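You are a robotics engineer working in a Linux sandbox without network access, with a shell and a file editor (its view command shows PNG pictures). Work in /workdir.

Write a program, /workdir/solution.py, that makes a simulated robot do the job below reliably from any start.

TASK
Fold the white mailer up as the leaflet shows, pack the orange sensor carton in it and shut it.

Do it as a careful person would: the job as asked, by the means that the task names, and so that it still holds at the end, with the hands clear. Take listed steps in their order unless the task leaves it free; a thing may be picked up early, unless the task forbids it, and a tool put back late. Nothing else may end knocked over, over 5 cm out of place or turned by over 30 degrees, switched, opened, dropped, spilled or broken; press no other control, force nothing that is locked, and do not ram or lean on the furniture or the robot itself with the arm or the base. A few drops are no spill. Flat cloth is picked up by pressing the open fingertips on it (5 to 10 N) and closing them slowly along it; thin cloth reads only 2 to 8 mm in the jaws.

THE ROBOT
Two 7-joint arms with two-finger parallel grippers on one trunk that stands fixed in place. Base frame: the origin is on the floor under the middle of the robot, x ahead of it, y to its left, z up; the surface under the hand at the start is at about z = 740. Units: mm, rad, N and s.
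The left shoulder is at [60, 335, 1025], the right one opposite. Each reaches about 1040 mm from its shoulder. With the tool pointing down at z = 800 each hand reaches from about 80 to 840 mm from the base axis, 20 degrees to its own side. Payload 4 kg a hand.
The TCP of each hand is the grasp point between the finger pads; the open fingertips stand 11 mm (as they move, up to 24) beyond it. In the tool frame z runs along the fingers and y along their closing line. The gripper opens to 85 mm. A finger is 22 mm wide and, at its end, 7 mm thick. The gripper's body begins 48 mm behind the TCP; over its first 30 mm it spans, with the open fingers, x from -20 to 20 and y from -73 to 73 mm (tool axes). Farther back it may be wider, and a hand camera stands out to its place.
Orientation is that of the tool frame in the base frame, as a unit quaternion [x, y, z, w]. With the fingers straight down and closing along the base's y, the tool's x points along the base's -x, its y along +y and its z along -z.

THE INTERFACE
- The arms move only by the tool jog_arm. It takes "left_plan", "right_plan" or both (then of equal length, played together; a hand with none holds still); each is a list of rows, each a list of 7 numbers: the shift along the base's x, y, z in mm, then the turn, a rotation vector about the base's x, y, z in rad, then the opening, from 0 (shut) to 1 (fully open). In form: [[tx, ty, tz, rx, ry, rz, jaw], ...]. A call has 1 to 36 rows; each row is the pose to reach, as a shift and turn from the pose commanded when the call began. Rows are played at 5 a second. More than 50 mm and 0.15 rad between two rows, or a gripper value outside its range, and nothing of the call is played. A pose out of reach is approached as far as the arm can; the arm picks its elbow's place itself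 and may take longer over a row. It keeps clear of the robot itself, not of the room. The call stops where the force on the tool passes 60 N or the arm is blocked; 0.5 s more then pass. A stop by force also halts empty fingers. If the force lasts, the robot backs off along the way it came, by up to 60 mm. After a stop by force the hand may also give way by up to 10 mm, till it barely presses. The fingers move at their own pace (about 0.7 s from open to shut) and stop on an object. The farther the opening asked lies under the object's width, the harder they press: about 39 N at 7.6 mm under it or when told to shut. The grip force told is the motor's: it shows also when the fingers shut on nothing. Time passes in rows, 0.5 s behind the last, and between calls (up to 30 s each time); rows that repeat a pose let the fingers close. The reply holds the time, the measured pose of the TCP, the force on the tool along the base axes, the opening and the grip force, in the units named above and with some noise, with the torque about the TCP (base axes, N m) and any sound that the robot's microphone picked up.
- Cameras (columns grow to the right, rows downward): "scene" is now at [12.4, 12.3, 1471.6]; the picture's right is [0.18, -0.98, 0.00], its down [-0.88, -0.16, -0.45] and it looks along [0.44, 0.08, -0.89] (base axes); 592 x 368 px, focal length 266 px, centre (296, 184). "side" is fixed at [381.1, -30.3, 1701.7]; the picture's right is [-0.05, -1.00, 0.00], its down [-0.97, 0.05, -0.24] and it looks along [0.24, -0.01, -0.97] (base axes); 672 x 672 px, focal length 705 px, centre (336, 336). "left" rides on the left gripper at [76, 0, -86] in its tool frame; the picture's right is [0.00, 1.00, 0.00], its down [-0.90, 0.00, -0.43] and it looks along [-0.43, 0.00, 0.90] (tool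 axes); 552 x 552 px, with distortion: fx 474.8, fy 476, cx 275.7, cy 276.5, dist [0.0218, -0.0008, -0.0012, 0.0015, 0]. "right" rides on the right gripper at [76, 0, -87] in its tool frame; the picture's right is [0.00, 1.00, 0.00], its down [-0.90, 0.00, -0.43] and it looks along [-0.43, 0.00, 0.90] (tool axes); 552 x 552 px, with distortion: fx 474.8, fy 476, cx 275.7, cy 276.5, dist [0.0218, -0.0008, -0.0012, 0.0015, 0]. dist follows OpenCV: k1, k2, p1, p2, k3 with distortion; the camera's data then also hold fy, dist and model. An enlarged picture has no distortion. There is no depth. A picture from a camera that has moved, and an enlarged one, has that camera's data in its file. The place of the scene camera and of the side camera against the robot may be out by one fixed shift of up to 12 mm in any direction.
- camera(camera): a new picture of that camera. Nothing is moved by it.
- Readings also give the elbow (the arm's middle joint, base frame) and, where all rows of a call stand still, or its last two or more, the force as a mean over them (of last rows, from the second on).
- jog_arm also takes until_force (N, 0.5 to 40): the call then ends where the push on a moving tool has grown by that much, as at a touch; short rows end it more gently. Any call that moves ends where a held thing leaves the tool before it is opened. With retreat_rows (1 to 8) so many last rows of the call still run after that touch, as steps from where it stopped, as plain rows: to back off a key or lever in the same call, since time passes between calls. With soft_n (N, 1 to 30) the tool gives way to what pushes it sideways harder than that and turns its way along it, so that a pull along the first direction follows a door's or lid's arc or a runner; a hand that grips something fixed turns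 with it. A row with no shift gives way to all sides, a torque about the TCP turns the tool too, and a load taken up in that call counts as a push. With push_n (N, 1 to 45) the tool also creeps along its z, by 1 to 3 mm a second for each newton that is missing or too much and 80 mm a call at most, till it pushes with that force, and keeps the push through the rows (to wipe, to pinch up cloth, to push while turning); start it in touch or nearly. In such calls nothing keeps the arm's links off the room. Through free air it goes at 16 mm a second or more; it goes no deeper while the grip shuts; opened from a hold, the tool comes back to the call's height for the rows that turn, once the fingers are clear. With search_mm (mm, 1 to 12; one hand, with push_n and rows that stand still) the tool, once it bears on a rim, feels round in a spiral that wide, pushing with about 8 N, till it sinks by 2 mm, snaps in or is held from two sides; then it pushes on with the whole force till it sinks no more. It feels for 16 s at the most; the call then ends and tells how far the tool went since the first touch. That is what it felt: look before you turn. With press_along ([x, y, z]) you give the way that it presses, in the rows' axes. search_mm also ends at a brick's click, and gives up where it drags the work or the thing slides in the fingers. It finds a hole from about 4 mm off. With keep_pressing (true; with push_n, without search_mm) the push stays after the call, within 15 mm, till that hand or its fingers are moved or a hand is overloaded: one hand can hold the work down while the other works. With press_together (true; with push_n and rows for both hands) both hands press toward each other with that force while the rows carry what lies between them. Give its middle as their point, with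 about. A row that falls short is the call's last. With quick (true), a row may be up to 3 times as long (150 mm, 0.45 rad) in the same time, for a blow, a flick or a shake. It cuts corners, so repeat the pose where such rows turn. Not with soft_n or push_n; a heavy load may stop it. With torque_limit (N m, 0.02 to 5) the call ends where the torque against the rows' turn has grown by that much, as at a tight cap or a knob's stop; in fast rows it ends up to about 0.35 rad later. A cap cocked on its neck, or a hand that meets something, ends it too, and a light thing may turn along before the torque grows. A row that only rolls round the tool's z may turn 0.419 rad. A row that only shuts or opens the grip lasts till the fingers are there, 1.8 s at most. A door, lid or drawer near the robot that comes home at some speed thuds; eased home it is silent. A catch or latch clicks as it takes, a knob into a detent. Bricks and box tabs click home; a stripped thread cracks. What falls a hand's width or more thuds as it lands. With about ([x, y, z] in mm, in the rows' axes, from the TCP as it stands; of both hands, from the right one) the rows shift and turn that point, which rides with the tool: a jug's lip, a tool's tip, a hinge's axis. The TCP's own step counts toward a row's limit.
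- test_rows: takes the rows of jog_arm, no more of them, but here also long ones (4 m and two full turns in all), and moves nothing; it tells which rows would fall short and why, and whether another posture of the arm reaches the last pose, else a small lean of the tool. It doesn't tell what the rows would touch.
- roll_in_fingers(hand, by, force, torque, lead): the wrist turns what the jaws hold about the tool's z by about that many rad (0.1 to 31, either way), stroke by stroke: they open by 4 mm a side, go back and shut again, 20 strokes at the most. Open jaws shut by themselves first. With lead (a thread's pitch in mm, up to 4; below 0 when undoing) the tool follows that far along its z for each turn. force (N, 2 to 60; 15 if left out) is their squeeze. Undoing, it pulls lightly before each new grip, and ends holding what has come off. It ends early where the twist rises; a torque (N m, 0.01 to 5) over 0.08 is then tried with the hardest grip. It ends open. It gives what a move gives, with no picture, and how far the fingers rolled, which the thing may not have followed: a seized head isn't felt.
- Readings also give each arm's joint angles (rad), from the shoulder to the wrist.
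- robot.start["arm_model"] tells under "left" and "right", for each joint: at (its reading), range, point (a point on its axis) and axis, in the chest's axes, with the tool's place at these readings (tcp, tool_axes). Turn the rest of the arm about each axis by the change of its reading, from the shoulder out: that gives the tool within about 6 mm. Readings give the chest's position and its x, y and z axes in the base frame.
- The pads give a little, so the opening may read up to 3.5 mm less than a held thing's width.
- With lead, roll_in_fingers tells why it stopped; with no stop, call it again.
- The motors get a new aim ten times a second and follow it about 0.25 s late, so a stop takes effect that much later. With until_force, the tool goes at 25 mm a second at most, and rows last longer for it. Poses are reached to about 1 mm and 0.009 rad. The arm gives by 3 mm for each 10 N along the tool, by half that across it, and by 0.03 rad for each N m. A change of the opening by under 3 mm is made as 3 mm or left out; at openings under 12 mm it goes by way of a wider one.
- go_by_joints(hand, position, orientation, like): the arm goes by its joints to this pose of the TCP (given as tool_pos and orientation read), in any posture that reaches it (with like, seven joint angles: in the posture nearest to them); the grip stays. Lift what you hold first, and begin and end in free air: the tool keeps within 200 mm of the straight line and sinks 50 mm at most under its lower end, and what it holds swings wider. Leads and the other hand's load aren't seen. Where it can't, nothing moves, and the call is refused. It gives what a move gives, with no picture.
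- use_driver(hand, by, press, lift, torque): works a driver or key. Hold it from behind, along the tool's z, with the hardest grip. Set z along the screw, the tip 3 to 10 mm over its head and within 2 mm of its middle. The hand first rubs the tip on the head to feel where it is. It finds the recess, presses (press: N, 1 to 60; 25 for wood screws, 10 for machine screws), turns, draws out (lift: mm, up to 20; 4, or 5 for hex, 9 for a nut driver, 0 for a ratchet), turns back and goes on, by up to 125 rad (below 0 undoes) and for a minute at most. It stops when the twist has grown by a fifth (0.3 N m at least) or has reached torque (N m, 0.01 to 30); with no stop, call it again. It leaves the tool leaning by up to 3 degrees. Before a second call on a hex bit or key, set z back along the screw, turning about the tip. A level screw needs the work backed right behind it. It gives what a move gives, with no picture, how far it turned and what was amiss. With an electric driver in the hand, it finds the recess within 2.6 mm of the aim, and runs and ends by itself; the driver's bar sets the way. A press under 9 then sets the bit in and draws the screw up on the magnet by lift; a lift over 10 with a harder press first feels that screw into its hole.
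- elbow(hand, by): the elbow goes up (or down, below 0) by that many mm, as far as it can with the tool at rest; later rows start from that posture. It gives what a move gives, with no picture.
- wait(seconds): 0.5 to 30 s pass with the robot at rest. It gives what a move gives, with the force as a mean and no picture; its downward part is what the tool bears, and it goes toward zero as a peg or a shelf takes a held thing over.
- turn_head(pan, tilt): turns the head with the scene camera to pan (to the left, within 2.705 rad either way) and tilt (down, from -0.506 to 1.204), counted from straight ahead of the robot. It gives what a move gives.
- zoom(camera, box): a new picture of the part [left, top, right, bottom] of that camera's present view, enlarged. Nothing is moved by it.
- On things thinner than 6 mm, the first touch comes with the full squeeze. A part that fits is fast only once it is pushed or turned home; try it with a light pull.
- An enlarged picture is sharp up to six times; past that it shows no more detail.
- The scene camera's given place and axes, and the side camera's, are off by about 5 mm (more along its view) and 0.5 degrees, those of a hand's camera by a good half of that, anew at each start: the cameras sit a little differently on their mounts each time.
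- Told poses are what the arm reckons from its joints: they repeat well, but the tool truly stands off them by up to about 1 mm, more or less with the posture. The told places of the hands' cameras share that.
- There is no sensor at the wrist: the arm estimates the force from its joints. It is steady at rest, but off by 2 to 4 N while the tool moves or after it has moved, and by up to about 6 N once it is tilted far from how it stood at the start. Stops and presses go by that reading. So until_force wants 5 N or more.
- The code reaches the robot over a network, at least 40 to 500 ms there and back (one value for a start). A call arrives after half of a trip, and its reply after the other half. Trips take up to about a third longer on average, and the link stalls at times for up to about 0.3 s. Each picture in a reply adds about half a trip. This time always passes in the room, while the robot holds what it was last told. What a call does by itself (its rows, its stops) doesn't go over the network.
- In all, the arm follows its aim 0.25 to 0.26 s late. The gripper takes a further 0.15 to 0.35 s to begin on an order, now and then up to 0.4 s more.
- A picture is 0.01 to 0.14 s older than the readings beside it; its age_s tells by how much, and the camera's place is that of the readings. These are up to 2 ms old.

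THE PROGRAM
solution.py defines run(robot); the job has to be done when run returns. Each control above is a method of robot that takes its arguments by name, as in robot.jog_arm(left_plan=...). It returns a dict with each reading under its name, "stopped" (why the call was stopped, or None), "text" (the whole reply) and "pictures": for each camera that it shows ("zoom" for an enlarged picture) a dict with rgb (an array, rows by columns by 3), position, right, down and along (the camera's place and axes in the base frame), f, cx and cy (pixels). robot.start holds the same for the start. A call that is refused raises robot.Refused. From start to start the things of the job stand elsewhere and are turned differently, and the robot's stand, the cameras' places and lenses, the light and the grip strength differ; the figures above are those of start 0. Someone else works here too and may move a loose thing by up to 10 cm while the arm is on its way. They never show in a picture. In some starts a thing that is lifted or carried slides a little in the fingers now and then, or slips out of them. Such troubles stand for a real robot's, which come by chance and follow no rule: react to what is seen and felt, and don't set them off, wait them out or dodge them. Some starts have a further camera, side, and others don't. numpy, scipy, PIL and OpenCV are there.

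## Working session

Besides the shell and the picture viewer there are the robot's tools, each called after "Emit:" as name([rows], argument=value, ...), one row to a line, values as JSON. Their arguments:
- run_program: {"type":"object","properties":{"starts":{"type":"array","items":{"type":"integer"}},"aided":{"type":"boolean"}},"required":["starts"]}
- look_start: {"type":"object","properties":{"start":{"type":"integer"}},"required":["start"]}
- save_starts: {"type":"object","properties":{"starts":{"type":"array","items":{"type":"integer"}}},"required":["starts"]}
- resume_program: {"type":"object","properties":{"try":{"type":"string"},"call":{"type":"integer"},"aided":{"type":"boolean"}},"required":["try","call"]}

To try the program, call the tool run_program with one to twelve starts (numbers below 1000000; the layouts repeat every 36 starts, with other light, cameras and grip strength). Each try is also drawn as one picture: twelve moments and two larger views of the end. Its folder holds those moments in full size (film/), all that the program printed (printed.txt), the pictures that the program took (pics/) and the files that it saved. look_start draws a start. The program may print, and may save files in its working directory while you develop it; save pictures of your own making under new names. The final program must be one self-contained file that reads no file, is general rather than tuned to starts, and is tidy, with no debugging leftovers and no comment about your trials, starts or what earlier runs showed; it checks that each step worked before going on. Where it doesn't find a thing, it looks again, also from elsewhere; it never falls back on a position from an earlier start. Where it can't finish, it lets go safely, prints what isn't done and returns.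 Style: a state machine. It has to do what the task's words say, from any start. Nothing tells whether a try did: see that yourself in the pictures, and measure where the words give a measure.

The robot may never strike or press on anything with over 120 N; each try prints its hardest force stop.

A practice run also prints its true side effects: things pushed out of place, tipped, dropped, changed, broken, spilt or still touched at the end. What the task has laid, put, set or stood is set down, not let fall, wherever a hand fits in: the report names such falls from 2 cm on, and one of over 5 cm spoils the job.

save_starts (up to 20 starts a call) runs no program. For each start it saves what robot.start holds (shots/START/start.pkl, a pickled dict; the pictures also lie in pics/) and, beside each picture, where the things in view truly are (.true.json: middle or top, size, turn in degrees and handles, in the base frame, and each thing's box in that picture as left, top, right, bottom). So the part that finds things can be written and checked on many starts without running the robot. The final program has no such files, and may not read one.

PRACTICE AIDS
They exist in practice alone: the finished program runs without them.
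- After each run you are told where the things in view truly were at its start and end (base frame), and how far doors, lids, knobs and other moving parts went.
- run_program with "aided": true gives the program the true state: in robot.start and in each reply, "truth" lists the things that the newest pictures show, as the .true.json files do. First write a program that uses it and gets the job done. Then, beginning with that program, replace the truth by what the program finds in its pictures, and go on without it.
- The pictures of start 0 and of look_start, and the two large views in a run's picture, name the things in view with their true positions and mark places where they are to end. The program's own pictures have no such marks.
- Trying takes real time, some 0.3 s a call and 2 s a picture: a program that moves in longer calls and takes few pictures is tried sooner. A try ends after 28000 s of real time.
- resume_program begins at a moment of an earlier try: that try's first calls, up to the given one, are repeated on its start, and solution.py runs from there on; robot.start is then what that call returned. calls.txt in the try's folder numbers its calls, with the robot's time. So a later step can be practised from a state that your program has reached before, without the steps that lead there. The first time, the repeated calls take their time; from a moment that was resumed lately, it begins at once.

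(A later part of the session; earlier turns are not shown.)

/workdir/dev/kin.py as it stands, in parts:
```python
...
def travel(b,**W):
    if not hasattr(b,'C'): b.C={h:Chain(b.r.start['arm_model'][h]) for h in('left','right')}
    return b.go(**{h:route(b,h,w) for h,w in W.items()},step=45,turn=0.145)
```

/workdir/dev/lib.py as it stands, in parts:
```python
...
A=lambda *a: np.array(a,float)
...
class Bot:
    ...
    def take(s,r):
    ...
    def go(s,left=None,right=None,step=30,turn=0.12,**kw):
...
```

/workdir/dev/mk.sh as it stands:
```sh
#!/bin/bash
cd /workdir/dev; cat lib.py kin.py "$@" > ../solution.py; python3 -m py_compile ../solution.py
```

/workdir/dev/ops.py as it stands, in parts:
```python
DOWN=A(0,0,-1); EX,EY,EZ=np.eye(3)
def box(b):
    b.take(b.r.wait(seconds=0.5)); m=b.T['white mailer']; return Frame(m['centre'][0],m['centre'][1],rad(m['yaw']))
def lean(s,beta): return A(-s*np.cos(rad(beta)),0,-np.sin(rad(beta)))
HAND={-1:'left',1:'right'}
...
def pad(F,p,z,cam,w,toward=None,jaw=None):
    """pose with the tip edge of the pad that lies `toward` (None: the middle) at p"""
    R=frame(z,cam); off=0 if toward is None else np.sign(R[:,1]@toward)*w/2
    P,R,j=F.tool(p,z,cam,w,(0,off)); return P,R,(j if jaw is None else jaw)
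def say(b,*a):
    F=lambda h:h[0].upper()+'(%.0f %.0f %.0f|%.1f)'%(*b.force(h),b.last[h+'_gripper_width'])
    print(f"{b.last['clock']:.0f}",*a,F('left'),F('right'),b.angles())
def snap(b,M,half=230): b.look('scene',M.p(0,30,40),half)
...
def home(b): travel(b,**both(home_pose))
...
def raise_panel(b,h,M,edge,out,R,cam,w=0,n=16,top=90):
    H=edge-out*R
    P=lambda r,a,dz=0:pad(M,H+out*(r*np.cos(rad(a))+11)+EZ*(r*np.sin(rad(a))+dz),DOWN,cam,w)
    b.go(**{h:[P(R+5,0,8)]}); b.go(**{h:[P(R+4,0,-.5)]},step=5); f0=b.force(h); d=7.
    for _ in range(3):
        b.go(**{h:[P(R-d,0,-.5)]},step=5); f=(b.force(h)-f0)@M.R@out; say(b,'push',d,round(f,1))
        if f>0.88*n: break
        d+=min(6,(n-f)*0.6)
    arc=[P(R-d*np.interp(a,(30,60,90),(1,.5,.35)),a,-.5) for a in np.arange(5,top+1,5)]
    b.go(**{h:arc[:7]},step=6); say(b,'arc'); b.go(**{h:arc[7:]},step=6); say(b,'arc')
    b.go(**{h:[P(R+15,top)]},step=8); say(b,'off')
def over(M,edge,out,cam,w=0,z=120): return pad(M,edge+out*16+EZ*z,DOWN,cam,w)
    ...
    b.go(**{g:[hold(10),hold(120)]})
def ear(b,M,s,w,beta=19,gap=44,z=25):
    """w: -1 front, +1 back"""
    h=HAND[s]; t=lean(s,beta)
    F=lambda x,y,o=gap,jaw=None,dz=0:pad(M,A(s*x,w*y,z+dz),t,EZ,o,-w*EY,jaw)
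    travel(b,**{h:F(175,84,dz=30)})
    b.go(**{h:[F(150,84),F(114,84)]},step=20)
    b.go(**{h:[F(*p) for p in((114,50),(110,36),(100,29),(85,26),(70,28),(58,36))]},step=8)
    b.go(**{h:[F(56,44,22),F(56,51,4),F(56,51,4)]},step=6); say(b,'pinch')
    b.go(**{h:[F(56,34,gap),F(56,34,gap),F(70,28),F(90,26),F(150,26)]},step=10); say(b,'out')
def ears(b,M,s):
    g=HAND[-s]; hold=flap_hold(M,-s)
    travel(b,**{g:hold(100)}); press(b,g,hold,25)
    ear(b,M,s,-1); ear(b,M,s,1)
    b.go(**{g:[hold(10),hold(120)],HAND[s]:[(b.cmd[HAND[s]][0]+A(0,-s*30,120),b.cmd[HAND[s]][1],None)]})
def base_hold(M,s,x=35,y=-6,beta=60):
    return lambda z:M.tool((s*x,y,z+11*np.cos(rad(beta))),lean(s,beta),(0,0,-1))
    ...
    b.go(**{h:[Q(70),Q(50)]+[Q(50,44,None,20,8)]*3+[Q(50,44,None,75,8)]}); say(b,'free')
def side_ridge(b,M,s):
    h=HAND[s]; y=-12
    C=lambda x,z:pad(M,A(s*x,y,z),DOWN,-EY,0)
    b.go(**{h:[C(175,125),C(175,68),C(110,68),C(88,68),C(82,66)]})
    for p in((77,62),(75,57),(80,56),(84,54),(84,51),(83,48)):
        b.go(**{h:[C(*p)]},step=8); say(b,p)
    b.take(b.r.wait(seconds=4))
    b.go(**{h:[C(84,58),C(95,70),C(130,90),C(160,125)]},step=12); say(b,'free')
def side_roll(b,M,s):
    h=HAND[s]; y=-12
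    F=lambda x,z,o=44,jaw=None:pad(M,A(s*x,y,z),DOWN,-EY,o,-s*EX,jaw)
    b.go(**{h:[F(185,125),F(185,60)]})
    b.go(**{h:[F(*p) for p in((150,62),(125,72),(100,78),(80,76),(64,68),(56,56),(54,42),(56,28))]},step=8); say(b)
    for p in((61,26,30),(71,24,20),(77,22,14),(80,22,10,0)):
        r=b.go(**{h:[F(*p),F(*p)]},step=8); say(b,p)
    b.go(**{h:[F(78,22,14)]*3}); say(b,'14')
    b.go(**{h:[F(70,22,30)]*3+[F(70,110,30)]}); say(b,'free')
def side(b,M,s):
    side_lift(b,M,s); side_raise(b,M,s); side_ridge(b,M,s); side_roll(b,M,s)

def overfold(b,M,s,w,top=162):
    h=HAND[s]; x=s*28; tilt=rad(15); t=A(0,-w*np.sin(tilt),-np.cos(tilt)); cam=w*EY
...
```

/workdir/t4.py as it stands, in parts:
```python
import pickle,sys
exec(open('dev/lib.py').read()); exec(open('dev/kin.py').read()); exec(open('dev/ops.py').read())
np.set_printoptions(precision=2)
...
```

Emit:
resume_program(try="runs/040_start0", call=173, aided=true)

```text
start 0: the program ran to its end; ended at 417 s after 10 calls; force stops 0; side effects: mailer is still touched; picture: runs/041_start0/film.png
truly, at the start (base frame, mm): white mailer middle [540.0, -113.0, 741.0], turned -163.0 degrees; orange sensor carton middle [610.0, 83.0, 754.0], turned -105.0 degrees; white mailer inside top [541.0, -116.0, 743.0], turned -163.0 degrees; white mailer left front ear middle [621.0, -8.0, 741.0], turned to -0.0 degrees (shut 90.0, open 0.0); white mailer front wall middle [518.0, -37.0, 741.0], turned to 0.0 degrees (shut 90.0, open 0.0); white mailer right lid wing middle [492.0, -291.0, 741.0], turned to 0.0 degrees (shut 90.0, open 0.0); white mailer right back ear middle [460.0, -218.0, 741.0], turned to 0.0 degrees (shut 90.0, open 0.0); white mailer lid middle [585.0, -263.0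, 741.0], turned to -0.0 degrees (shut 90.0, open 0.0); white mailer back wall middle [563.0, -188.0, 741.0], turned to -0.0 degrees (shut 90.0, open 0.0); white mailer right outer wall middle [429.0, -146.0, 741.0], turned to -0.0 degrees (shut 90.0, open 0.0); white mailer right front ear middle [415.0, -69.0, 741.0], turned to -0.0 degrees (shut 90.0, open 0.0); white mailer right wall top middle [399.0, -155.0, 741.0], turned to -0.0 degrees (shut 90.0, open 0.0); white mailer tuck flap middle [606.0, -333.0, 741.0], turned to -0.0 degrees (shut 90.0, open 0.0); white mailer right inner wall middle [371.0, -163.0, 741.0], turned to -0.0 degrees (shut 90.0, open 0.0); white mailer left outer wall middle [651.0, -79.0, 741.0], turned to -0.0 degrees (shut 90.0, open 0.0); white mailer left wall top middle [681.0, -71.0, 741.0], turned to -0.0 degrees (shut 90.0, open 0.0)
truly, at the end (base frame, mm): white mailer middle [448.0, -131.0, 741.0], turned -90.0 degrees; orange sensor carton middle [720.0, 170.0, 754.0], turned -90.0 degrees; white mailer inside top [452.0, -131.0, 743.0], turned -90.0 degrees; white mailer front wall middle [397.0, -132.0, 769.0], turned to 90.4 degrees (shut 90.0, open 0.0); white mailer right inner wall middle [449.0, -229.0, 802.0], turned to 56.0 degrees (shut 90.0, open 0.0); white mailer left outer wall middle [447.0, -15.0, 742.0], turned to 0.1 degrees (shut 90.0, open 0.0); white mailer left front ear middle [397.0, -25.0, 768.0], turned to 2.1 degrees (shut 90.0, open 0.0); white mailer back wall middle [503.0, -131.0, 769.0], turned to 83.5 degrees (shut 90.0, open 0.0); white mailer right lid wing middle [506.0, -228.0, 847.0], turned to 0.0 degrees (shut 90.0, open 0.0); white mailer left back ear middle [505.0, -24.0, 767.0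], turned to -9.9 degrees (shut 90.0, open 0.0); white mailer right wall top middle [449.0, -254.0, 788.0], turned to 48.0 degrees (shut 90.0, open 0.0); white mailer left wall top middle [447.0, 15.0, 742.0], turned to 0.9 degrees (shut 90.0, open 0.0); white mailer right front ear middle [420.0, -217.0, 767.0], turned to 89.3 degrees (shut 90.0, open 0.0); white mailer lid middle [505.0, -131.0, 846.0], turned to 7.1 degrees (shut 90.0, open 0.0); white mailer left lid wing middle [504.0, -34.0, 847.0], turned to 0.0 degrees (shut 90.0, open 0.0); white mailer right back ear middle [481.0, -217.0, 770.0], turned to 87.7 degrees (shut 90.0, open 0.0)
truly, parts that move: white mailer left front ear turns from 90 (shut) to 0 (open) degrees: -0 at the start, -47.2 to 2.6 on the way, 2.1 at the end; white mailer front wall turns from 90 (shut) to 0 (open) degrees: 0 at the start, 0 to 153.4 on the way, 90.4 at the end; white mailer right lid wing turns from 90 (shut) to 0 (open) degrees: 0 at the start, 0 to 0.1 on the way, 0 at the end; white mailer right back ear turns from 90 (shut) to 0 (open) degrees: 0 at the start, -42.6 to 172 on the way, 87.7 at the end; white mailer lid turns from 90 (shut) to 0 (open) degrees: -0 at the start, -0 to 9.4 on the way, 7.1 at the end; white mailer back wall turns from 90 (shut) to 0 (open) degrees: -0 at the start, -0 to 151.9 on the way, 83.5 at the end; white mailer right outer wall turns from 90 (shut) to 0 (open) degrees: -0 at the start, -0.4 to 91.1 on the way, 89.1 at the end; white mailer right front ear turns from 90 (shut) to 0 (open) degrees: -0 at the start, -47.2 to 172 on the way, 89.3 at the end
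407 (76, 24, 13) L(-2 6 27|0.0) R(-4 0 3|15.1) bw=84 fw=90 lbe=-10 lfe=2 lid=7 riw=93 row=89 rwt=76 @448,-130,741 -90 t0
408 (78, 23, 13) L(-2 6 27|0.0) R(-5 2 4|15.1) bw=84 fw=90 lbe=-10 lfe=2 lid=7 riw=94 row=89 rwt=76 @448,-131,741 -90 t0
409 (80, 22, 13) L(-2 6 27|0.0) R(-5 4 7|14.8) bw=84 fw=90 lbe=-10 lfe=2 lid=7 riw=94 row=89 rwt=76 @448,-131,741 -90 t0
410 (82, 21, 13) L(-2 6 27|0.0) R(-4 7 9|14.8) bw=84 fw=90 lbe=-10 lfe=2 lid=7 riw=94 row=89 rwt=76 @448,-131,741 -90 t0
412 (84, 19, 13) L(-2 6 26|0.0) R(-6 10 12|14.8) bw=84 fw=90 lbe=-10 lfe=2 lid=7 riw=94 row=89 rwt=76 @448,-131,741 -90 t0
412 (86, 16, 13) L(-1 5 27|0.0) R(-5 13 16|14.8) bw=84 fw=90 lbe=-10 lfe=2 lid=7 riw=95 row=89 rwt=76 @448,-131,741 -90 t0
414 (86, 10, 13) L(-1 5 26|0.0) R(-3 14 19|15.1) bw=84 fw=90 lbe=-10 lfe=2 lid=7 riw=95 row=89 rwt=76 @448,-131,741 -90 t0
415 (82, 10, 13) L(-1 4 26|0.0) R(-3 7 18|15.7) bw=84 fw=90 lbe=-10 lfe=2 lid=7 riw=96 row=89 rwt=75 @448,-131,741 -90 t0
416 free L(-1 4 26|0.0) R(0 -0 -1|29.9) bw=84 fw=90 lbe=-10 lfe=2 lid=7 rbe=88 riw=56 rwt=48 @448,-131,741 -90 t0
```

```bash
cd /workdir; cat > dev/e4.py <<'E'
def run(robot):
    b=Bot(robot); M=box(b); s=1; h=HAND[s]; y=-12
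    F=lambda x,z,o=44,jaw=None:pad(M,A(s*x,y,z),DOWN,-EY,o,-s*EX,jaw)
    for p in((86,22,10,0),(86,22,14),(86,18,14),(86,14,14),(86,10,14),(83,14,14)):
        r=b.go(**{h:[F(*p),F(*p)]},step=8); say(b,p)
    b.go(**{h:[F(70,22,30)]*3+[F(70,110,30)]}); say(b,'free')
E
dev/mk.sh ops.py e4.py
```

```text
(no output)
```

Emit:
resume_program(try="runs/040_start0", call=175, aided=true)

```text
start 0: the program ran to its end; ended at 417 s after 8 calls; force stops 0; side effects: mailer is still touched; picture: runs/042_start0/film.png
truly, at the start (base frame, mm): white mailer middle [540.0, -113.0, 741.0], turned -163.0 degrees; orange sensor carton middle [610.0, 83.0, 754.0], turned -105.0 degrees; white mailer inside top [541.0, -116.0, 743.0], turned -163.0 degrees; white mailer left front ear middle [621.0, -8.0, 741.0], turned to -0.0 degrees (shut 90.0, open 0.0); white mailer front wall middle [518.0, -37.0, 741.0], turned to 0.0 degrees (shut 90.0, open 0.0); white mailer right lid wing middle [492.0, -291.0, 741.0], turned to 0.0 degrees (shut 90.0, open 0.0); white mailer right back ear middle [460.0, -218.0, 741.0], turned to 0.0 degrees (shut 90.0, open 0.0); white mailer lid middle [585.0, -263.0, 741.0], turned to -0.0 degrees (shut 90.0, open 0.0); white mailer back wall middle [563.0, -188.0, 741.0], turned to -0.0 degrees (shut 90.0, open 0.0); white mailer right outer wall middle [429.0, -146.0, 741.0], turned to -0.0 degrees (shut 90.0, open 0.0); white mailer right front ear middle [415.0, -69.0, 741.0], turned to -0.0 degrees (shut 90.0, open 0.0); white mailer right wall top middle [399.0, -155.0, 741.0], turned to -0.0 degrees (shut 90.0, open 0.0); white mailer tuck flap middle [606.0, -333.0, 741.0], turned to -0.0 degrees (shut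 90.0, open 0.0); white mailer right inner wall middle [371.0, -163.0, 741.0], turned to -0.0 degrees (shut 90.0, open 0.0); white mailer left outer wall middle [651.0, -79.0, 741.0], turned to -0.0 degrees (shut 90.0, open 0.0); white mailer left wall top middle [681.0, -71.0, 741.0], turned to -0.0 degrees (shut 90.0, open 0.0)
truly, at the end (base frame, mm): white mailer middle [448.0, -132.0, 741.0], turned -90.0 degrees; orange sensor carton middle [720.0, 170.0, 754.0], turned -90.0 degrees; white mailer inside top [452.0, -132.0, 743.0], turned -90.0 degrees; white mailer front wall middle [397.0, -132.0, 769.0], turned to 90.3 degrees (shut 90.0, open 0.0); white mailer left outer wall middle [447.0, -16.0, 742.0], turned to 0.1 degrees (shut 90.0, open 0.0); white mailer right lid wing middle [506.0, -228.0, 847.0], turned to 0.0 degrees (shut 90.0, open 0.0); white mailer back wall middle [503.0, -131.0, 769.0], turned to 83.5 degrees (shut 90.0, open 0.0); white mailer left front ear middle [397.0, -25.0, 768.0], turned to 2.1 degrees (shut 90.0, open 0.0); white mailer right wall top middle [449.0, -217.0, 797.0], turned to 77.0 degrees (shut 90.0, open 0.0); white mailer left back ear middle [506.0, -24.0, 767.0], turned to -9.9 degrees (shut 90.0, open 0.0); white mailer right inner wall middle [449.0, -213.0, 771.0], turned to 102.0 degrees (shut 90.0, open 0.0); white mailer right outer wall middle [449.0, -220.0, 769.0], turned to 89.6 degrees (shut 90.0, open 0.0); white mailer left wall top middle [447.0, 15.0, 742.0], turned to 0.9 degrees (shut 90.0, open 0.0); white mailer right front ear middle [420.0, -217.0, 767.0], turned to 89.5 degrees (shut 90.0, open 0.0); white mailer lid middle [505.0, -131.0, 846.0], turned to 7.1 degrees (shut 90.0,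 open 0.0); white mailer right back ear middle [481.0, -216.0, 770.0], turned to 89.4 degrees (shut 90.0, open 0.0)
truly, parts that move: white mailer left front ear turns from 90 (shut) to 0 (open) degrees: -0 at the start, -0 to 2.1 on the way, 2.1 at the end; white mailer front wall turns from 90 (shut) to 0 (open) degrees: 0 at the start, 0 to 90.5 on the way, 90.3 at the end; white mailer right lid wing turns from 90 (shut) to 0 (open) degrees: 0 at the start, 0 to 0 on the way, 0 at the end; white mailer right back ear turns from 90 (shut) to 0 (open) degrees: 0 at the start, 0 to 89.4 on the way, 89.4 at the end; white mailer lid turns from 90 (shut) to 0 (open) degrees: -0 at the start, -0 to 7.1 on the way, 7.1 at the end; white mailer back wall turns from 90 (shut) to 0 (open) degrees: -0 at the start, -0 to 83.6 on the way, 83.5 at the end; white mailer right outer wall turns from 90 (shut) to 0 (open) degrees: -0 at the start, -0 to 90 on the way, 89.6 at the end; white mailer right front ear turns from 90 (shut) to 0 (open) degrees: -0 at the start, -0 to 89.5 on the way, 89.5 at the end
410 (86, 22, 10, 0) L(-2 5 26|0.0) R(-5 9 8|9.3) bw=84 fw=90 lbe=-10 lfe=2 lid=7 riw=111 row=90 rwt=69 @448,-131,741 -90 t0
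411 (86, 22, 14) L(-2 5 26|0.0) R(-3 8 5|14.5) bw=84 fw=90 lbe=-10 lfe=2 lid=7 riw=107 row=90 rwt=74 @448,-131,741 -90 t0
412 (86, 18, 14) L(-2 5 26|0.0) R(-2 9 8|14.5) bw=84 fw=90 lbe=-10 lfe=2 lid=7 riw=104 row=90 rwt=76 @448,-131,741 -90 t0
413 (86, 14, 14) L(-1 5 26|0.0) R(-2 7 7|14.5) bw=84 fw=90 lbe=-10 lfe=2 lid=7 riw=102 row=90 rwt=78 @448,-131,741 -90 t0
414 (86, 10, 14) L(-1 5 26|0.0) R(-1 6 7|14.5) bw=84 fw=90 lbe=-10 lfe=2 lid=7 riw=101 row=90 rwt=80 @448,-132,741 -90 t0
415 (83, 14, 14) L(-2 5 26|0.0) R(1 3 -1|13.9) bw=84 fw=90 lbe=-10 lfe=2 lid=7 riw=101 row=90 rwt=80 @448,-132,741 -90 t0
417 free L(-1 4 26|0.0) R(-1 1 1|29.9) bw=84 fw=90 lbe=-10 lfe=2 lid=7 riw=102 row=90 rwt=77 @448,-132,741 -90 t0
```

```bash
cd /workdir
cat > dev/e4.py <<'E'
def run(robot):
    b=Bot(robot); M=box(b); s=1; h=HAND[s]; y=0
    C=lambda x,z:pad(M,A(s*x,y,z),DOWN,-EY,0)
    b.go(**{h:[C(82,90),C(82,90),C(82,64)]})
    for z in(58,55,52,49,46,43):
        r=b.go(**{h:[C(82,z)]},step=8); say(b,z)
    print(r['text'][-300:], list(r.keys()))
    b.go(**{h:[C(82,120)]}); say(b,'free')
    snap(b,M,130)
E
dev/mk.sh ops.py e4.py; tail -2 runs/042_start0/calls.txt
```

```text
182 415.4 s jog_arm
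183 417.3 s jog_arm
```

Emit:
resume_program(try="runs/042_start0", call=183, aided=true)

```text
start 0: the program ran to its end; ended at 427 s after 11 calls; force stops 0; side effects: mailer is still touched; mailer left dust is still touched; picture: runs/043_start0/film.png
truly, at the start (base frame, mm): white mailer middle [540.0, -113.0, 741.0], turned -163.0 degrees; orange sensor carton middle [610.0, 83.0, 754.0], turned -105.0 degrees; white mailer inside top [541.0, -116.0, 743.0], turned -163.0 degrees; white mailer left front ear middle [621.0, -8.0, 741.0], turned to -0.0 degrees (shut 90.0, open 0.0); white mailer front wall middle [518.0, -37.0, 741.0], turned to 0.0 degrees (shut 90.0, open 0.0); white mailer right lid wing middle [492.0, -291.0, 741.0], turned to 0.0 degrees (shut 90.0, open 0.0); white mailer right back ear middle [460.0, -218.0, 741.0], turned to 0.0 degrees (shut 90.0, open 0.0); white mailer lid middle [585.0, -263.0, 741.0], turned to -0.0 degrees (shut 90.0, open 0.0); white mailer back wall middle [563.0, -188.0, 741.0], turned to -0.0 degrees (shut 90.0, open 0.0); white mailer right outer wall middle [429.0, -146.0, 741.0], turned to -0.0 degrees (shut 90.0, open 0.0); white mailer right front ear middle [415.0, -69.0, 741.0], turned to -0.0 degrees (shut 90.0, open 0.0); white mailer right wall top middle [399.0, -155.0, 741.0], turned to -0.0 degrees (shut 90.0, open 0.0); white mailer tuck flap middle [606.0, -333.0, 741.0], turned to -0.0 degrees (shut 90.0, open 0.0); white mailer right inner wall middle [371.0, -163.0, 741.0], turned to -0.0 degrees (shut 90.0, open 0.0); white mailer left outer wall middle [651.0, -79.0, 741.0], turned to -0.0 degrees (shut 90.0, open 0.0); white mailer left wall top middle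 [681.0, -71.0, 741.0], turned to -0.0 degrees (shut 90.0, open 0.0)
truly, at the end (base frame, mm): white mailer middle [448.0, -132.0, 741.0], turned -90.0 degrees; orange sensor carton middle [720.0, 170.0, 754.0], turned -90.0 degrees; white mailer inside top [452.0, -132.0, 743.0], turned -90.0 degrees; white mailer front wall middle [397.0, -132.0, 769.0], turned to 90.2 degrees (shut 90.0, open 0.0); white mailer right lid wing middle [506.0, -228.0, 847.0], turned to 0.0 degrees (shut 90.0, open 0.0); white mailer left outer wall middle [447.0, -16.0, 742.0], turned to 0.1 degrees (shut 90.0, open 0.0); white mailer back wall middle [502.0, -131.0, 769.0], turned to 85.0 degrees (shut 90.0, open 0.0); white mailer left front ear middle [397.0, -25.0, 768.0], turned to 2.1 degrees (shut 90.0, open 0.0); white mailer left back ear middle [505.0, -24.0, 767.0], turned to -9.9 degrees (shut 90.0, open 0.0); white mailer right wall top middle [449.0, -217.0, 796.0], turned to 94.1 degrees (shut 90.0, open 0.0); white mailer left wall top middle [447.0, 15.0, 742.0], turned to 0.9 degrees (shut 90.0, open 0.0); white mailer lid middle [505.0, -131.0, 846.0], turned to 3.9 degrees (shut 90.0, open 0.0); white mailer tuck flap middle [509.0, -131.0, 920.0], turned to -4.6 degrees (shut 90.0, open 0.0); white mailer left lid wing middle [505.0, -34.0, 847.0], turned to -0.8 degrees (shut 90.0, open 0.0); white mailer right inner wall middle [449.0, -213.0, 769.0], turned to 85.2 degrees (shut 90.0, open 0.0); white mailer right outer wall middle [449.0, -220.0, 769.0], turned to 89.5 degrees (shut 90.0, open 0.0)
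truly, parts that move: white mailer left front ear turns from 90 (shut) to 0 (open) degrees: -0 at the start, -0 to 2.1 on the way, 2.1 at the end; white mailer front wall turns from 90 (shut) to 0 (open) degrees: 0 at the start, 0 to 90.5 on the way, 90.2 at the end; white mailer right lid wing turns from 90 (shut) to 0 (open) degrees: 0 at the start, 0 to 0 on the way, 0 at the end; white mailer right back ear turns from 90 (shut) to 0 (open) degrees: 0 at the start, 0 to 0 on the way, 0 at the end; white mailer lid turns from 90 (shut) to 0 (open) degrees: -0 at the start, -0 to 7.1 on the way, 3.9 at the end; white mailer back wall turns from 90 (shut) to 0 (open) degrees: -0 at the start, -0 to 85 on the way, 85 at the end; white mailer right outer wall turns from 90 (shut) to 0 (open) degrees: -0 at the start, -0 to 90.4 on the way, 89.5 at the end; white mailer right front ear turns from 90 (shut) to 0 (open) degrees: -0 at the start, -0 to 89.9 on the way, 89.9 at the end
421 58 L(-1 4 26|0.0) R(0 1 3|0.0) bw=84 fw=90 lbe=-10 lfe=2 lid=7 riw=102 row=90 rwt=78 @448,-132,741 -90 t0
  NOTE ['heard: click']
422 55 L(-2 5 26|0.0) R(-1 -1 8|0.0) bw=84 fw=90 lbe=-10 lfe=2 lid=7 riw=98 row=90 rwt=82 @448,-132,741 -90 t0
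422 52 L(-2 4 25|0.0) R(-3 -0 14|0.0) bw=84 fw=90 lbe=-10 lfe=2 lid=5 riw=93 row=90 rwt=86 @448,-132,741 -90 t0
423 49 L(-2 4 25|0.0) R(-4 0 20|0.0) bw=85 fw=90 lbe=-10 lfe=2 lid=5 riw=86 row=90 rwt=93 @448,-132,741 -90 t0
424 46 L(-1 4 25|0.0) R(-6 -0 27|0.0) bw=85 fw=90 lbe=-10 lfe=2 lid=4 riw=85 row=90 rwt=94 @448,-132,741 -90 t0
425 43 L(-2 5 27|0.0) R(-7 -1 32|0.0) bw=85 fw=90 lbe=-10 lfe=2 lid=4 riw=85 row=90 rwt=94 @448,-132,741 -90 t0
es: [0.845, 0.667, 0.819, 1.981, -0.689, 0.794, -2.765]
right_elbow: [241.1, -137.9, 1353.1]
right joints allow a turn about the tool's z of: [0.698, -6.283]
chest position: [-0.8, 0.3, 1024.8]
chest axes: [[1.0, 0.0, 0.001], [0.0, 1.0, -0.0003], [-0.001, 0.0003, 1.0]]
head pan, tilt: [0.178, 1.107] ['stopped', 'text', 'clock', 'left_tool_pos', 'left_orientation', 'left_ft_force', 'left_ft_torque', 'left_gripper_width', 'left_grip_force', 'left_joint angles', 'left_elbow', 'right_tool_pos', 'right_orientation', 'right_ft_force', 'right_ft_torque', 'right_gripper_width', 'right_grip_force', 'right_joint angles', 'right_elbow', "right joints allow a turn about the tool's z of", 'chest position', 'chest axes', 'head pan, tilt', 'truth', 'pictures']
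426 free L(-2 5 26|0.0) R(-0 -0 -1|0.0) bw=85 fw=90 lbe=-10 lfe=2 lid=4 riw=85 row=90 rwt=94 tf=-5 @448,-132,741 -90 t0
```

```bash
cd /workdir
python3 - <<'E'
s=open('dev/ops.py').read()
i=s.index('def ear(b'); j=s.index('def ears(b')
s=s[:i]+'''def ear(b,M,s,w,beta=19,z=25):
    """w: -1 front, +1 back"""
    h=HAND[s]; t=lean(s,beta)
    F=lambda x,y,o=32,jaw=None,dz=0:pad(M,A(s*x,w*y,z+dz),t,EZ,o,-w*EY,jaw)
    travel(b,**{h:F(175,98,dz=30)})
    b.go(**{h:[F(150,98),F(114,98),F(114,80)]},step=20)
    b.go(**{h:[F(*p) for p in((114,50),(110,36),(100,29),(85,26))]},step=8); say(b,'85')
    b.go(**{h:[F(*p) for p in((74,27,27),(62,33,21))]},step=6); say(b,'62')
    b.go(**{h:[F(57,42,11),F(57,48,4),F(57,48,4)]},step=6); say(b,'pinch')
    b.go(**{h:[F(57,40,13),F(60,33,20),F(72,27,27),F(90,26),F(150,26)]},step=8); say(b,'out')
'''+s[j:]
i=s.index('def side_ridge'); j=s.index('def side(b')
s=s[:i]+'''def side_ridge(b,M,s):
    h=HAND[s]; y=-12
    C=lambda x,z:pad(M,A(s*x,y,z),DOWN,-EY,0)
    b.go(**{h:[C(175,125),C(175,68),C(110,68),C(88,68),C(82,66)]})
    for p in((76,61),(76,57),(79,54),(80,51),(80,48)):
        b.go(**{h:[C(*p)]},step=8); say(b,p)
    b.take(b.r.wait(seconds=4))
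    b.go(**{h:[C(82,58),C(95,70),C(130,90),C(160,125)]},step=12); say(b,'free')
def side_roll(b,M,s):
    h=HAND[s]; y=-12
    F=lambda x,z,o=44,jaw=None:pad(M,A(s*x,y,z),DOWN,-EY,o,-s*EX,jaw)
    b.go(**{h:[F(185,125),F(185,60)]})
    b.go(**{h:[F(*p) for p in((150,62),(125,72),(100,78),(80,76),(64,68),(56,56),(54,42),(56,26))]},step=8); say(b)
    for p in((61,22,30),(71,21,20),(77,22,14),(80,24,10,0),(86,24,10,0),(86,22,14),(86,12,14)):
        r=b.go(**{h:[F(*p),F(*p)]},step=8); say(b,p)
    b.go(**{h:[F(83,15,14)]+[F(70,22,30)]*2+[F(70,90,30)]}); say(b,'free')
    C=lambda x,z:pad(M,A(s*x,-6,z),DOWN,-EY,0)
    b.go(**{h:[C(82,80),C(82,64)]}); b.go(**{h:[C(82,48)]},step=4); say(b,'seat')
    b.go(**{h:[C(82,130)]}); say(b,'free')
'''+s[j:]
s=s.replace("def base_hold(M,s,x=35,","def base_hold(M,s,x=18,")
s=s.replace("""side_ridge(b,M,s); side_roll(b,M,s)
""","""side_ridge(b,M,s); side_roll(b,M,s)
    b.go(**{HAND[-s]:[base_hold(M,-s)(10),base_hold(M,-s)(140)]})
""")
s=s.replace("; say(b,'push',d,round(f,1))","").replace("b.go(**{h:arc[:7]},step=6); say(b,'arc'); b.go(**{h:arc[7:]},step=6); say(b,'arc')","b.go(**{h:arc},step=6)").replace("step=8); say(b,'off')","step=8)")
open('dev/ops.py','w').write(s)
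E
cat > dev/e4.py <<'E'
def run(robot):
    b=Bot(robot); M=box(b)
    ears(b,M,1); home(b); M=box(b); ears(b,M,-1); home(b); M=box(b); say(b,'ears')
    side(b,M,1); home(b); M=box(b); side(b,M,-1); home(b); M=box(b); say(b,'sides'); snap(b,M,170)
E
dev/mk.sh ops.py e4.py; grep -nE " (24[0-9]|25[0-9])\." runs/040_start0/calls.txt
```

```text
100:100 240.7 s jog_arm
101:101 241.8 s jog_arm
102:102 243.1 s jog_arm
103:103 246.9 s jog_arm
104:104 248.1 s wait
105:105 252.0 s jog_arm
106:106 253.4 s jog_arm
107:107 255.1 s jog_arm
108:108 255.9 s jog_arm
109:109 259.9 s jog_arm
```

```bash
cd /workdir; cat dev/lib.py; cat dev/mk.sh; cat dev/e4.py
```

```text
import numpy as np, cv2, re
from scipy.spatial.transform import Rotation as Rot
from numpy import radians as rad, degrees as deg
A=lambda *a: np.array(a,float)
def unit(v): v=np.asarray(v,float); return v/np.linalg.norm(v)
def rv(v): return Rot.from_rotvec(v).as_matrix()
def Rz(a): return rv([0,0,a])
def logR(R): return Rot.from_matrix(R).as_rotvec()
def tip_len(w): return 11+np.sqrt(57.5**2-(37-(85.3-w)/2)**2)-44
def frame(z,x):
    z=unit(z); x=np.asarray(x,float); x=unit(x-z*(x@z)); return np.stack([x,np.cross(z,x),z],1)
class Bot:
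    def __init__(s,robot):
        s.r=robot; s.last=robot.start; s.cmd={}; s.jaw={}; s.T={}; s.cams={}
        for h in('left','right'):
            s.cmd[h]=s.meas(h); s.jaw[h]=min(1,s.last[h+'_gripper_width']/85.3)
        s.take(robot.start)
    def take(s,r):
        if 'left_tool_pos' in r: s.last=r
        s.cams.update({c:k for c,k in r.get('pictures',{}).items() if c in('scene','side')})
        t=r.get('truth')
        if t:
            if isinstance(t,dict): t=t.get('things',[])
            s.fresh=[x['name'].replace('white mailer ','') for x in t]
            for x in t: s.T[x['name'].replace('white mailer ','')]=x
        return r
    def meas(s,h): return np.array(s.last[h+'_tool_pos'],float),Rot.from_quat(s.last[h+'_orientation']).as_matrix()
    def force(s,h): return np.array(s.last[h+'_ft_force'])
    def path(s,h,way,step,turn):
        p,R=s.cmd[h]; j=s.jaw[h]; segs=[]
        for w in way:
            if w is None: w=(p,R,j)
            q,Q,k=w; k=j if k is None else k
            n=max(1,int(np.ceil(max(np.linalg.norm(q-p)/step,np.linalg.norm(logR(Q@R.T))/turn)-1e-6)))
            segs.append((p,R,j,q,Q,k,n)); p,R,j=q,Q,k
        return segs
    def go(s,left=None,right=None,step=30,turn=0.12,**kw):
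        W={h:w for h,w in(('left',left),('right',right)) if w}
        m=max(len(w) for w in W.values())
        S={h:s.path(h,list(w)+[None]*(m-len(w)),step,turn) for h,w in W.items()}
        rows={h:[] for h in W}
        for i in range(m):
            n=max(S[h][i][6] for h in W)
            for h in W:
                p,R,j,q,Q,k,_=S[h][i]; d=logR(Q@R.T)
                for t in np.arange(1,n+1)/n: rows[h].append((p+(q-p)*t,rv(d*t)@R,k))
        N=len(next(iter(rows.values()))); i=0
        while i<N:
            e=min(N,i+36)
            for h in W:
                for k in range(i,e):
                    if np.linalg.norm(logR(rows[h][k][1]@s.cmd[h][1].T))>2.9: e=k; break
            plan={h+'_plan':[[*map(float,p-s.cmd[h][0]),*map(float,logR(R@s.cmd[h][1].T)),float(k)] for p,R,k in rows[h][i:e]] for h in W}
            r=s.take(s.r.jog_arm(**plan,**kw))
            if r['stopped']:
                m=re.search(r'row (\d+)',r['stopped']); k=min(e-1,i+int(m.group(1))-1) if m else e-1
                for h in W:
                    a,Ra=s.cmd[h] if k==i else rows[h][k-1][:2]; c,Rc=rows[h][k][:2]; p,R=s.meas(h)
                    t=np.clip((p-a)@(c-a)/max((c-a)@(c-a),1e-6),-3,1)
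                    s.cmd[h]=(a+(c-a)*t,rv(logR(Rc@Ra.T)*max(t,0))@Ra); s.jaw[h]=rows[h][k][2]
                if 'held thing left' in r['stopped']: print('  (left the tool)',k,N); i=k; continue
                print('  STOP',r['stopped'][:90]); return r
            for h in W: s.cmd[h]=rows[h][e-1][:2]; s.jaw[h]=rows[h][e-1][2]
            if 'push_n' in kw or 'soft_n' in kw:
                for h in W: s.cmd[h]=s.meas(h)
            extra=[l for l in r['text'].split('\n') if not l.startswith(('clock','left_','right_','chest','head','left joints','right joints'))]
            if extra: print('  NOTE',extra)
            if any('out of reach' in l or 'short by' in l for l in extra): raise RuntimeError('short')
            i=e
        return r
    def err(s,h):
        p,R=s.meas(h); return np.round(p-s.cmd[h][0],1),np.round(deg(logR(R@s.cmd[h][1].T)),1)
    def pic(s,c): return s.take(s.r.camera(camera=c))['pictures'][c]
    def look(s,c,P,half):
        """zoom on the point P"""
        k=s.cams.get(c)
        if k is None: k=s.pic(c)
        u,v=proj(k,np.asarray(P,float)); d=(P-k['position'])@np.array(k['along']); r=half*k['f']/d
        H,W=k['rgb'].shape[:2]; ry=r*H/W
        return s.take(s.r.zoom(camera=c,box=[int(max(0,u-r)),int(max(0,v-ry)),int(min(W,u+r)),int(min(H,v+ry))]))['pictures']['zoom']
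    def angles(s):
        sh=lambda n:''.join(w[0] for w in n.split()) if n!='lid' else 'lid'
        return ' '.join(f"{sh(n)}={s.T[n]['now']:.0f}" for n in sorted(s.fresh) if 'now' in s.T[n] and abs(s.T[n]['now'])>1.5 and not('ear' in n and abs(s.T[n]['now']-90)<1.5))+" @%.0f,%.0f,%.0f %.0f t%.0f"%(*s.T['white mailer']['centre'],s.T['white mailer']['yaw'],s.T['white mailer']['tilt'])
def proj(c,P):
    d=P-np.array(c['position']); z=d@np.array(c['along'])
    x=d@np.array(c['right'])/z; y=d@np.array(c['down'])/z
    if 'dist' in c:
        k1,k2,p1,p2,k3=c['dist']; r2=x*x+y*y; f=1+k1*r2+k2*r2*r2+k3*r2**3
        x,y=x*f+2*p1*x*y+p2*(r2+2*x*x), y*f+p1*(r2+2*y*y)+2*p2*x*y
    return x*c['f']+c['cx'], y*c.get('fy',c['f'])+c['cy']
class Frame:
    def __init__(s,x,y,yaw,z=740.): s.o=A(x,y,z); s.yaw=yaw; s.R=Rz(yaw)
    def p(s,*a): return s.o+s.R@np.array(a if len(a)>1 else a[0],float)
    def inv(s,P): return s.R.T@(np.asarray(P)-s.o)
    def tool(s,tip,z,x,w=0,off=(0,0)):
        """pose with the finger-end point (off: tool x,y) at tip"""
        R=s.R@frame(z,x); return s.p(tip)-R@A(off[0],off[1],tip_len(w)),R,w/85.3
np.set_printoptions(precision=1,suppress=True,linewidth=150)
#!/bin/bash
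cd /workdir/dev; cat lib.py kin.py "$@" > ../solution.py; python3 -m py_compile ../solution.py
def run(robot):
    b=Bot(robot); M=box(b)
    ears(b,M,1); home(b); M=box(b); ears(b,M,-1); home(b); M=box(b); say(b,'ears')
    side(b,M,1); home(b); M=box(b); side(b,M,-1); home(b); M=box(b); say(b,'sides'); snap(b,M,170)
```

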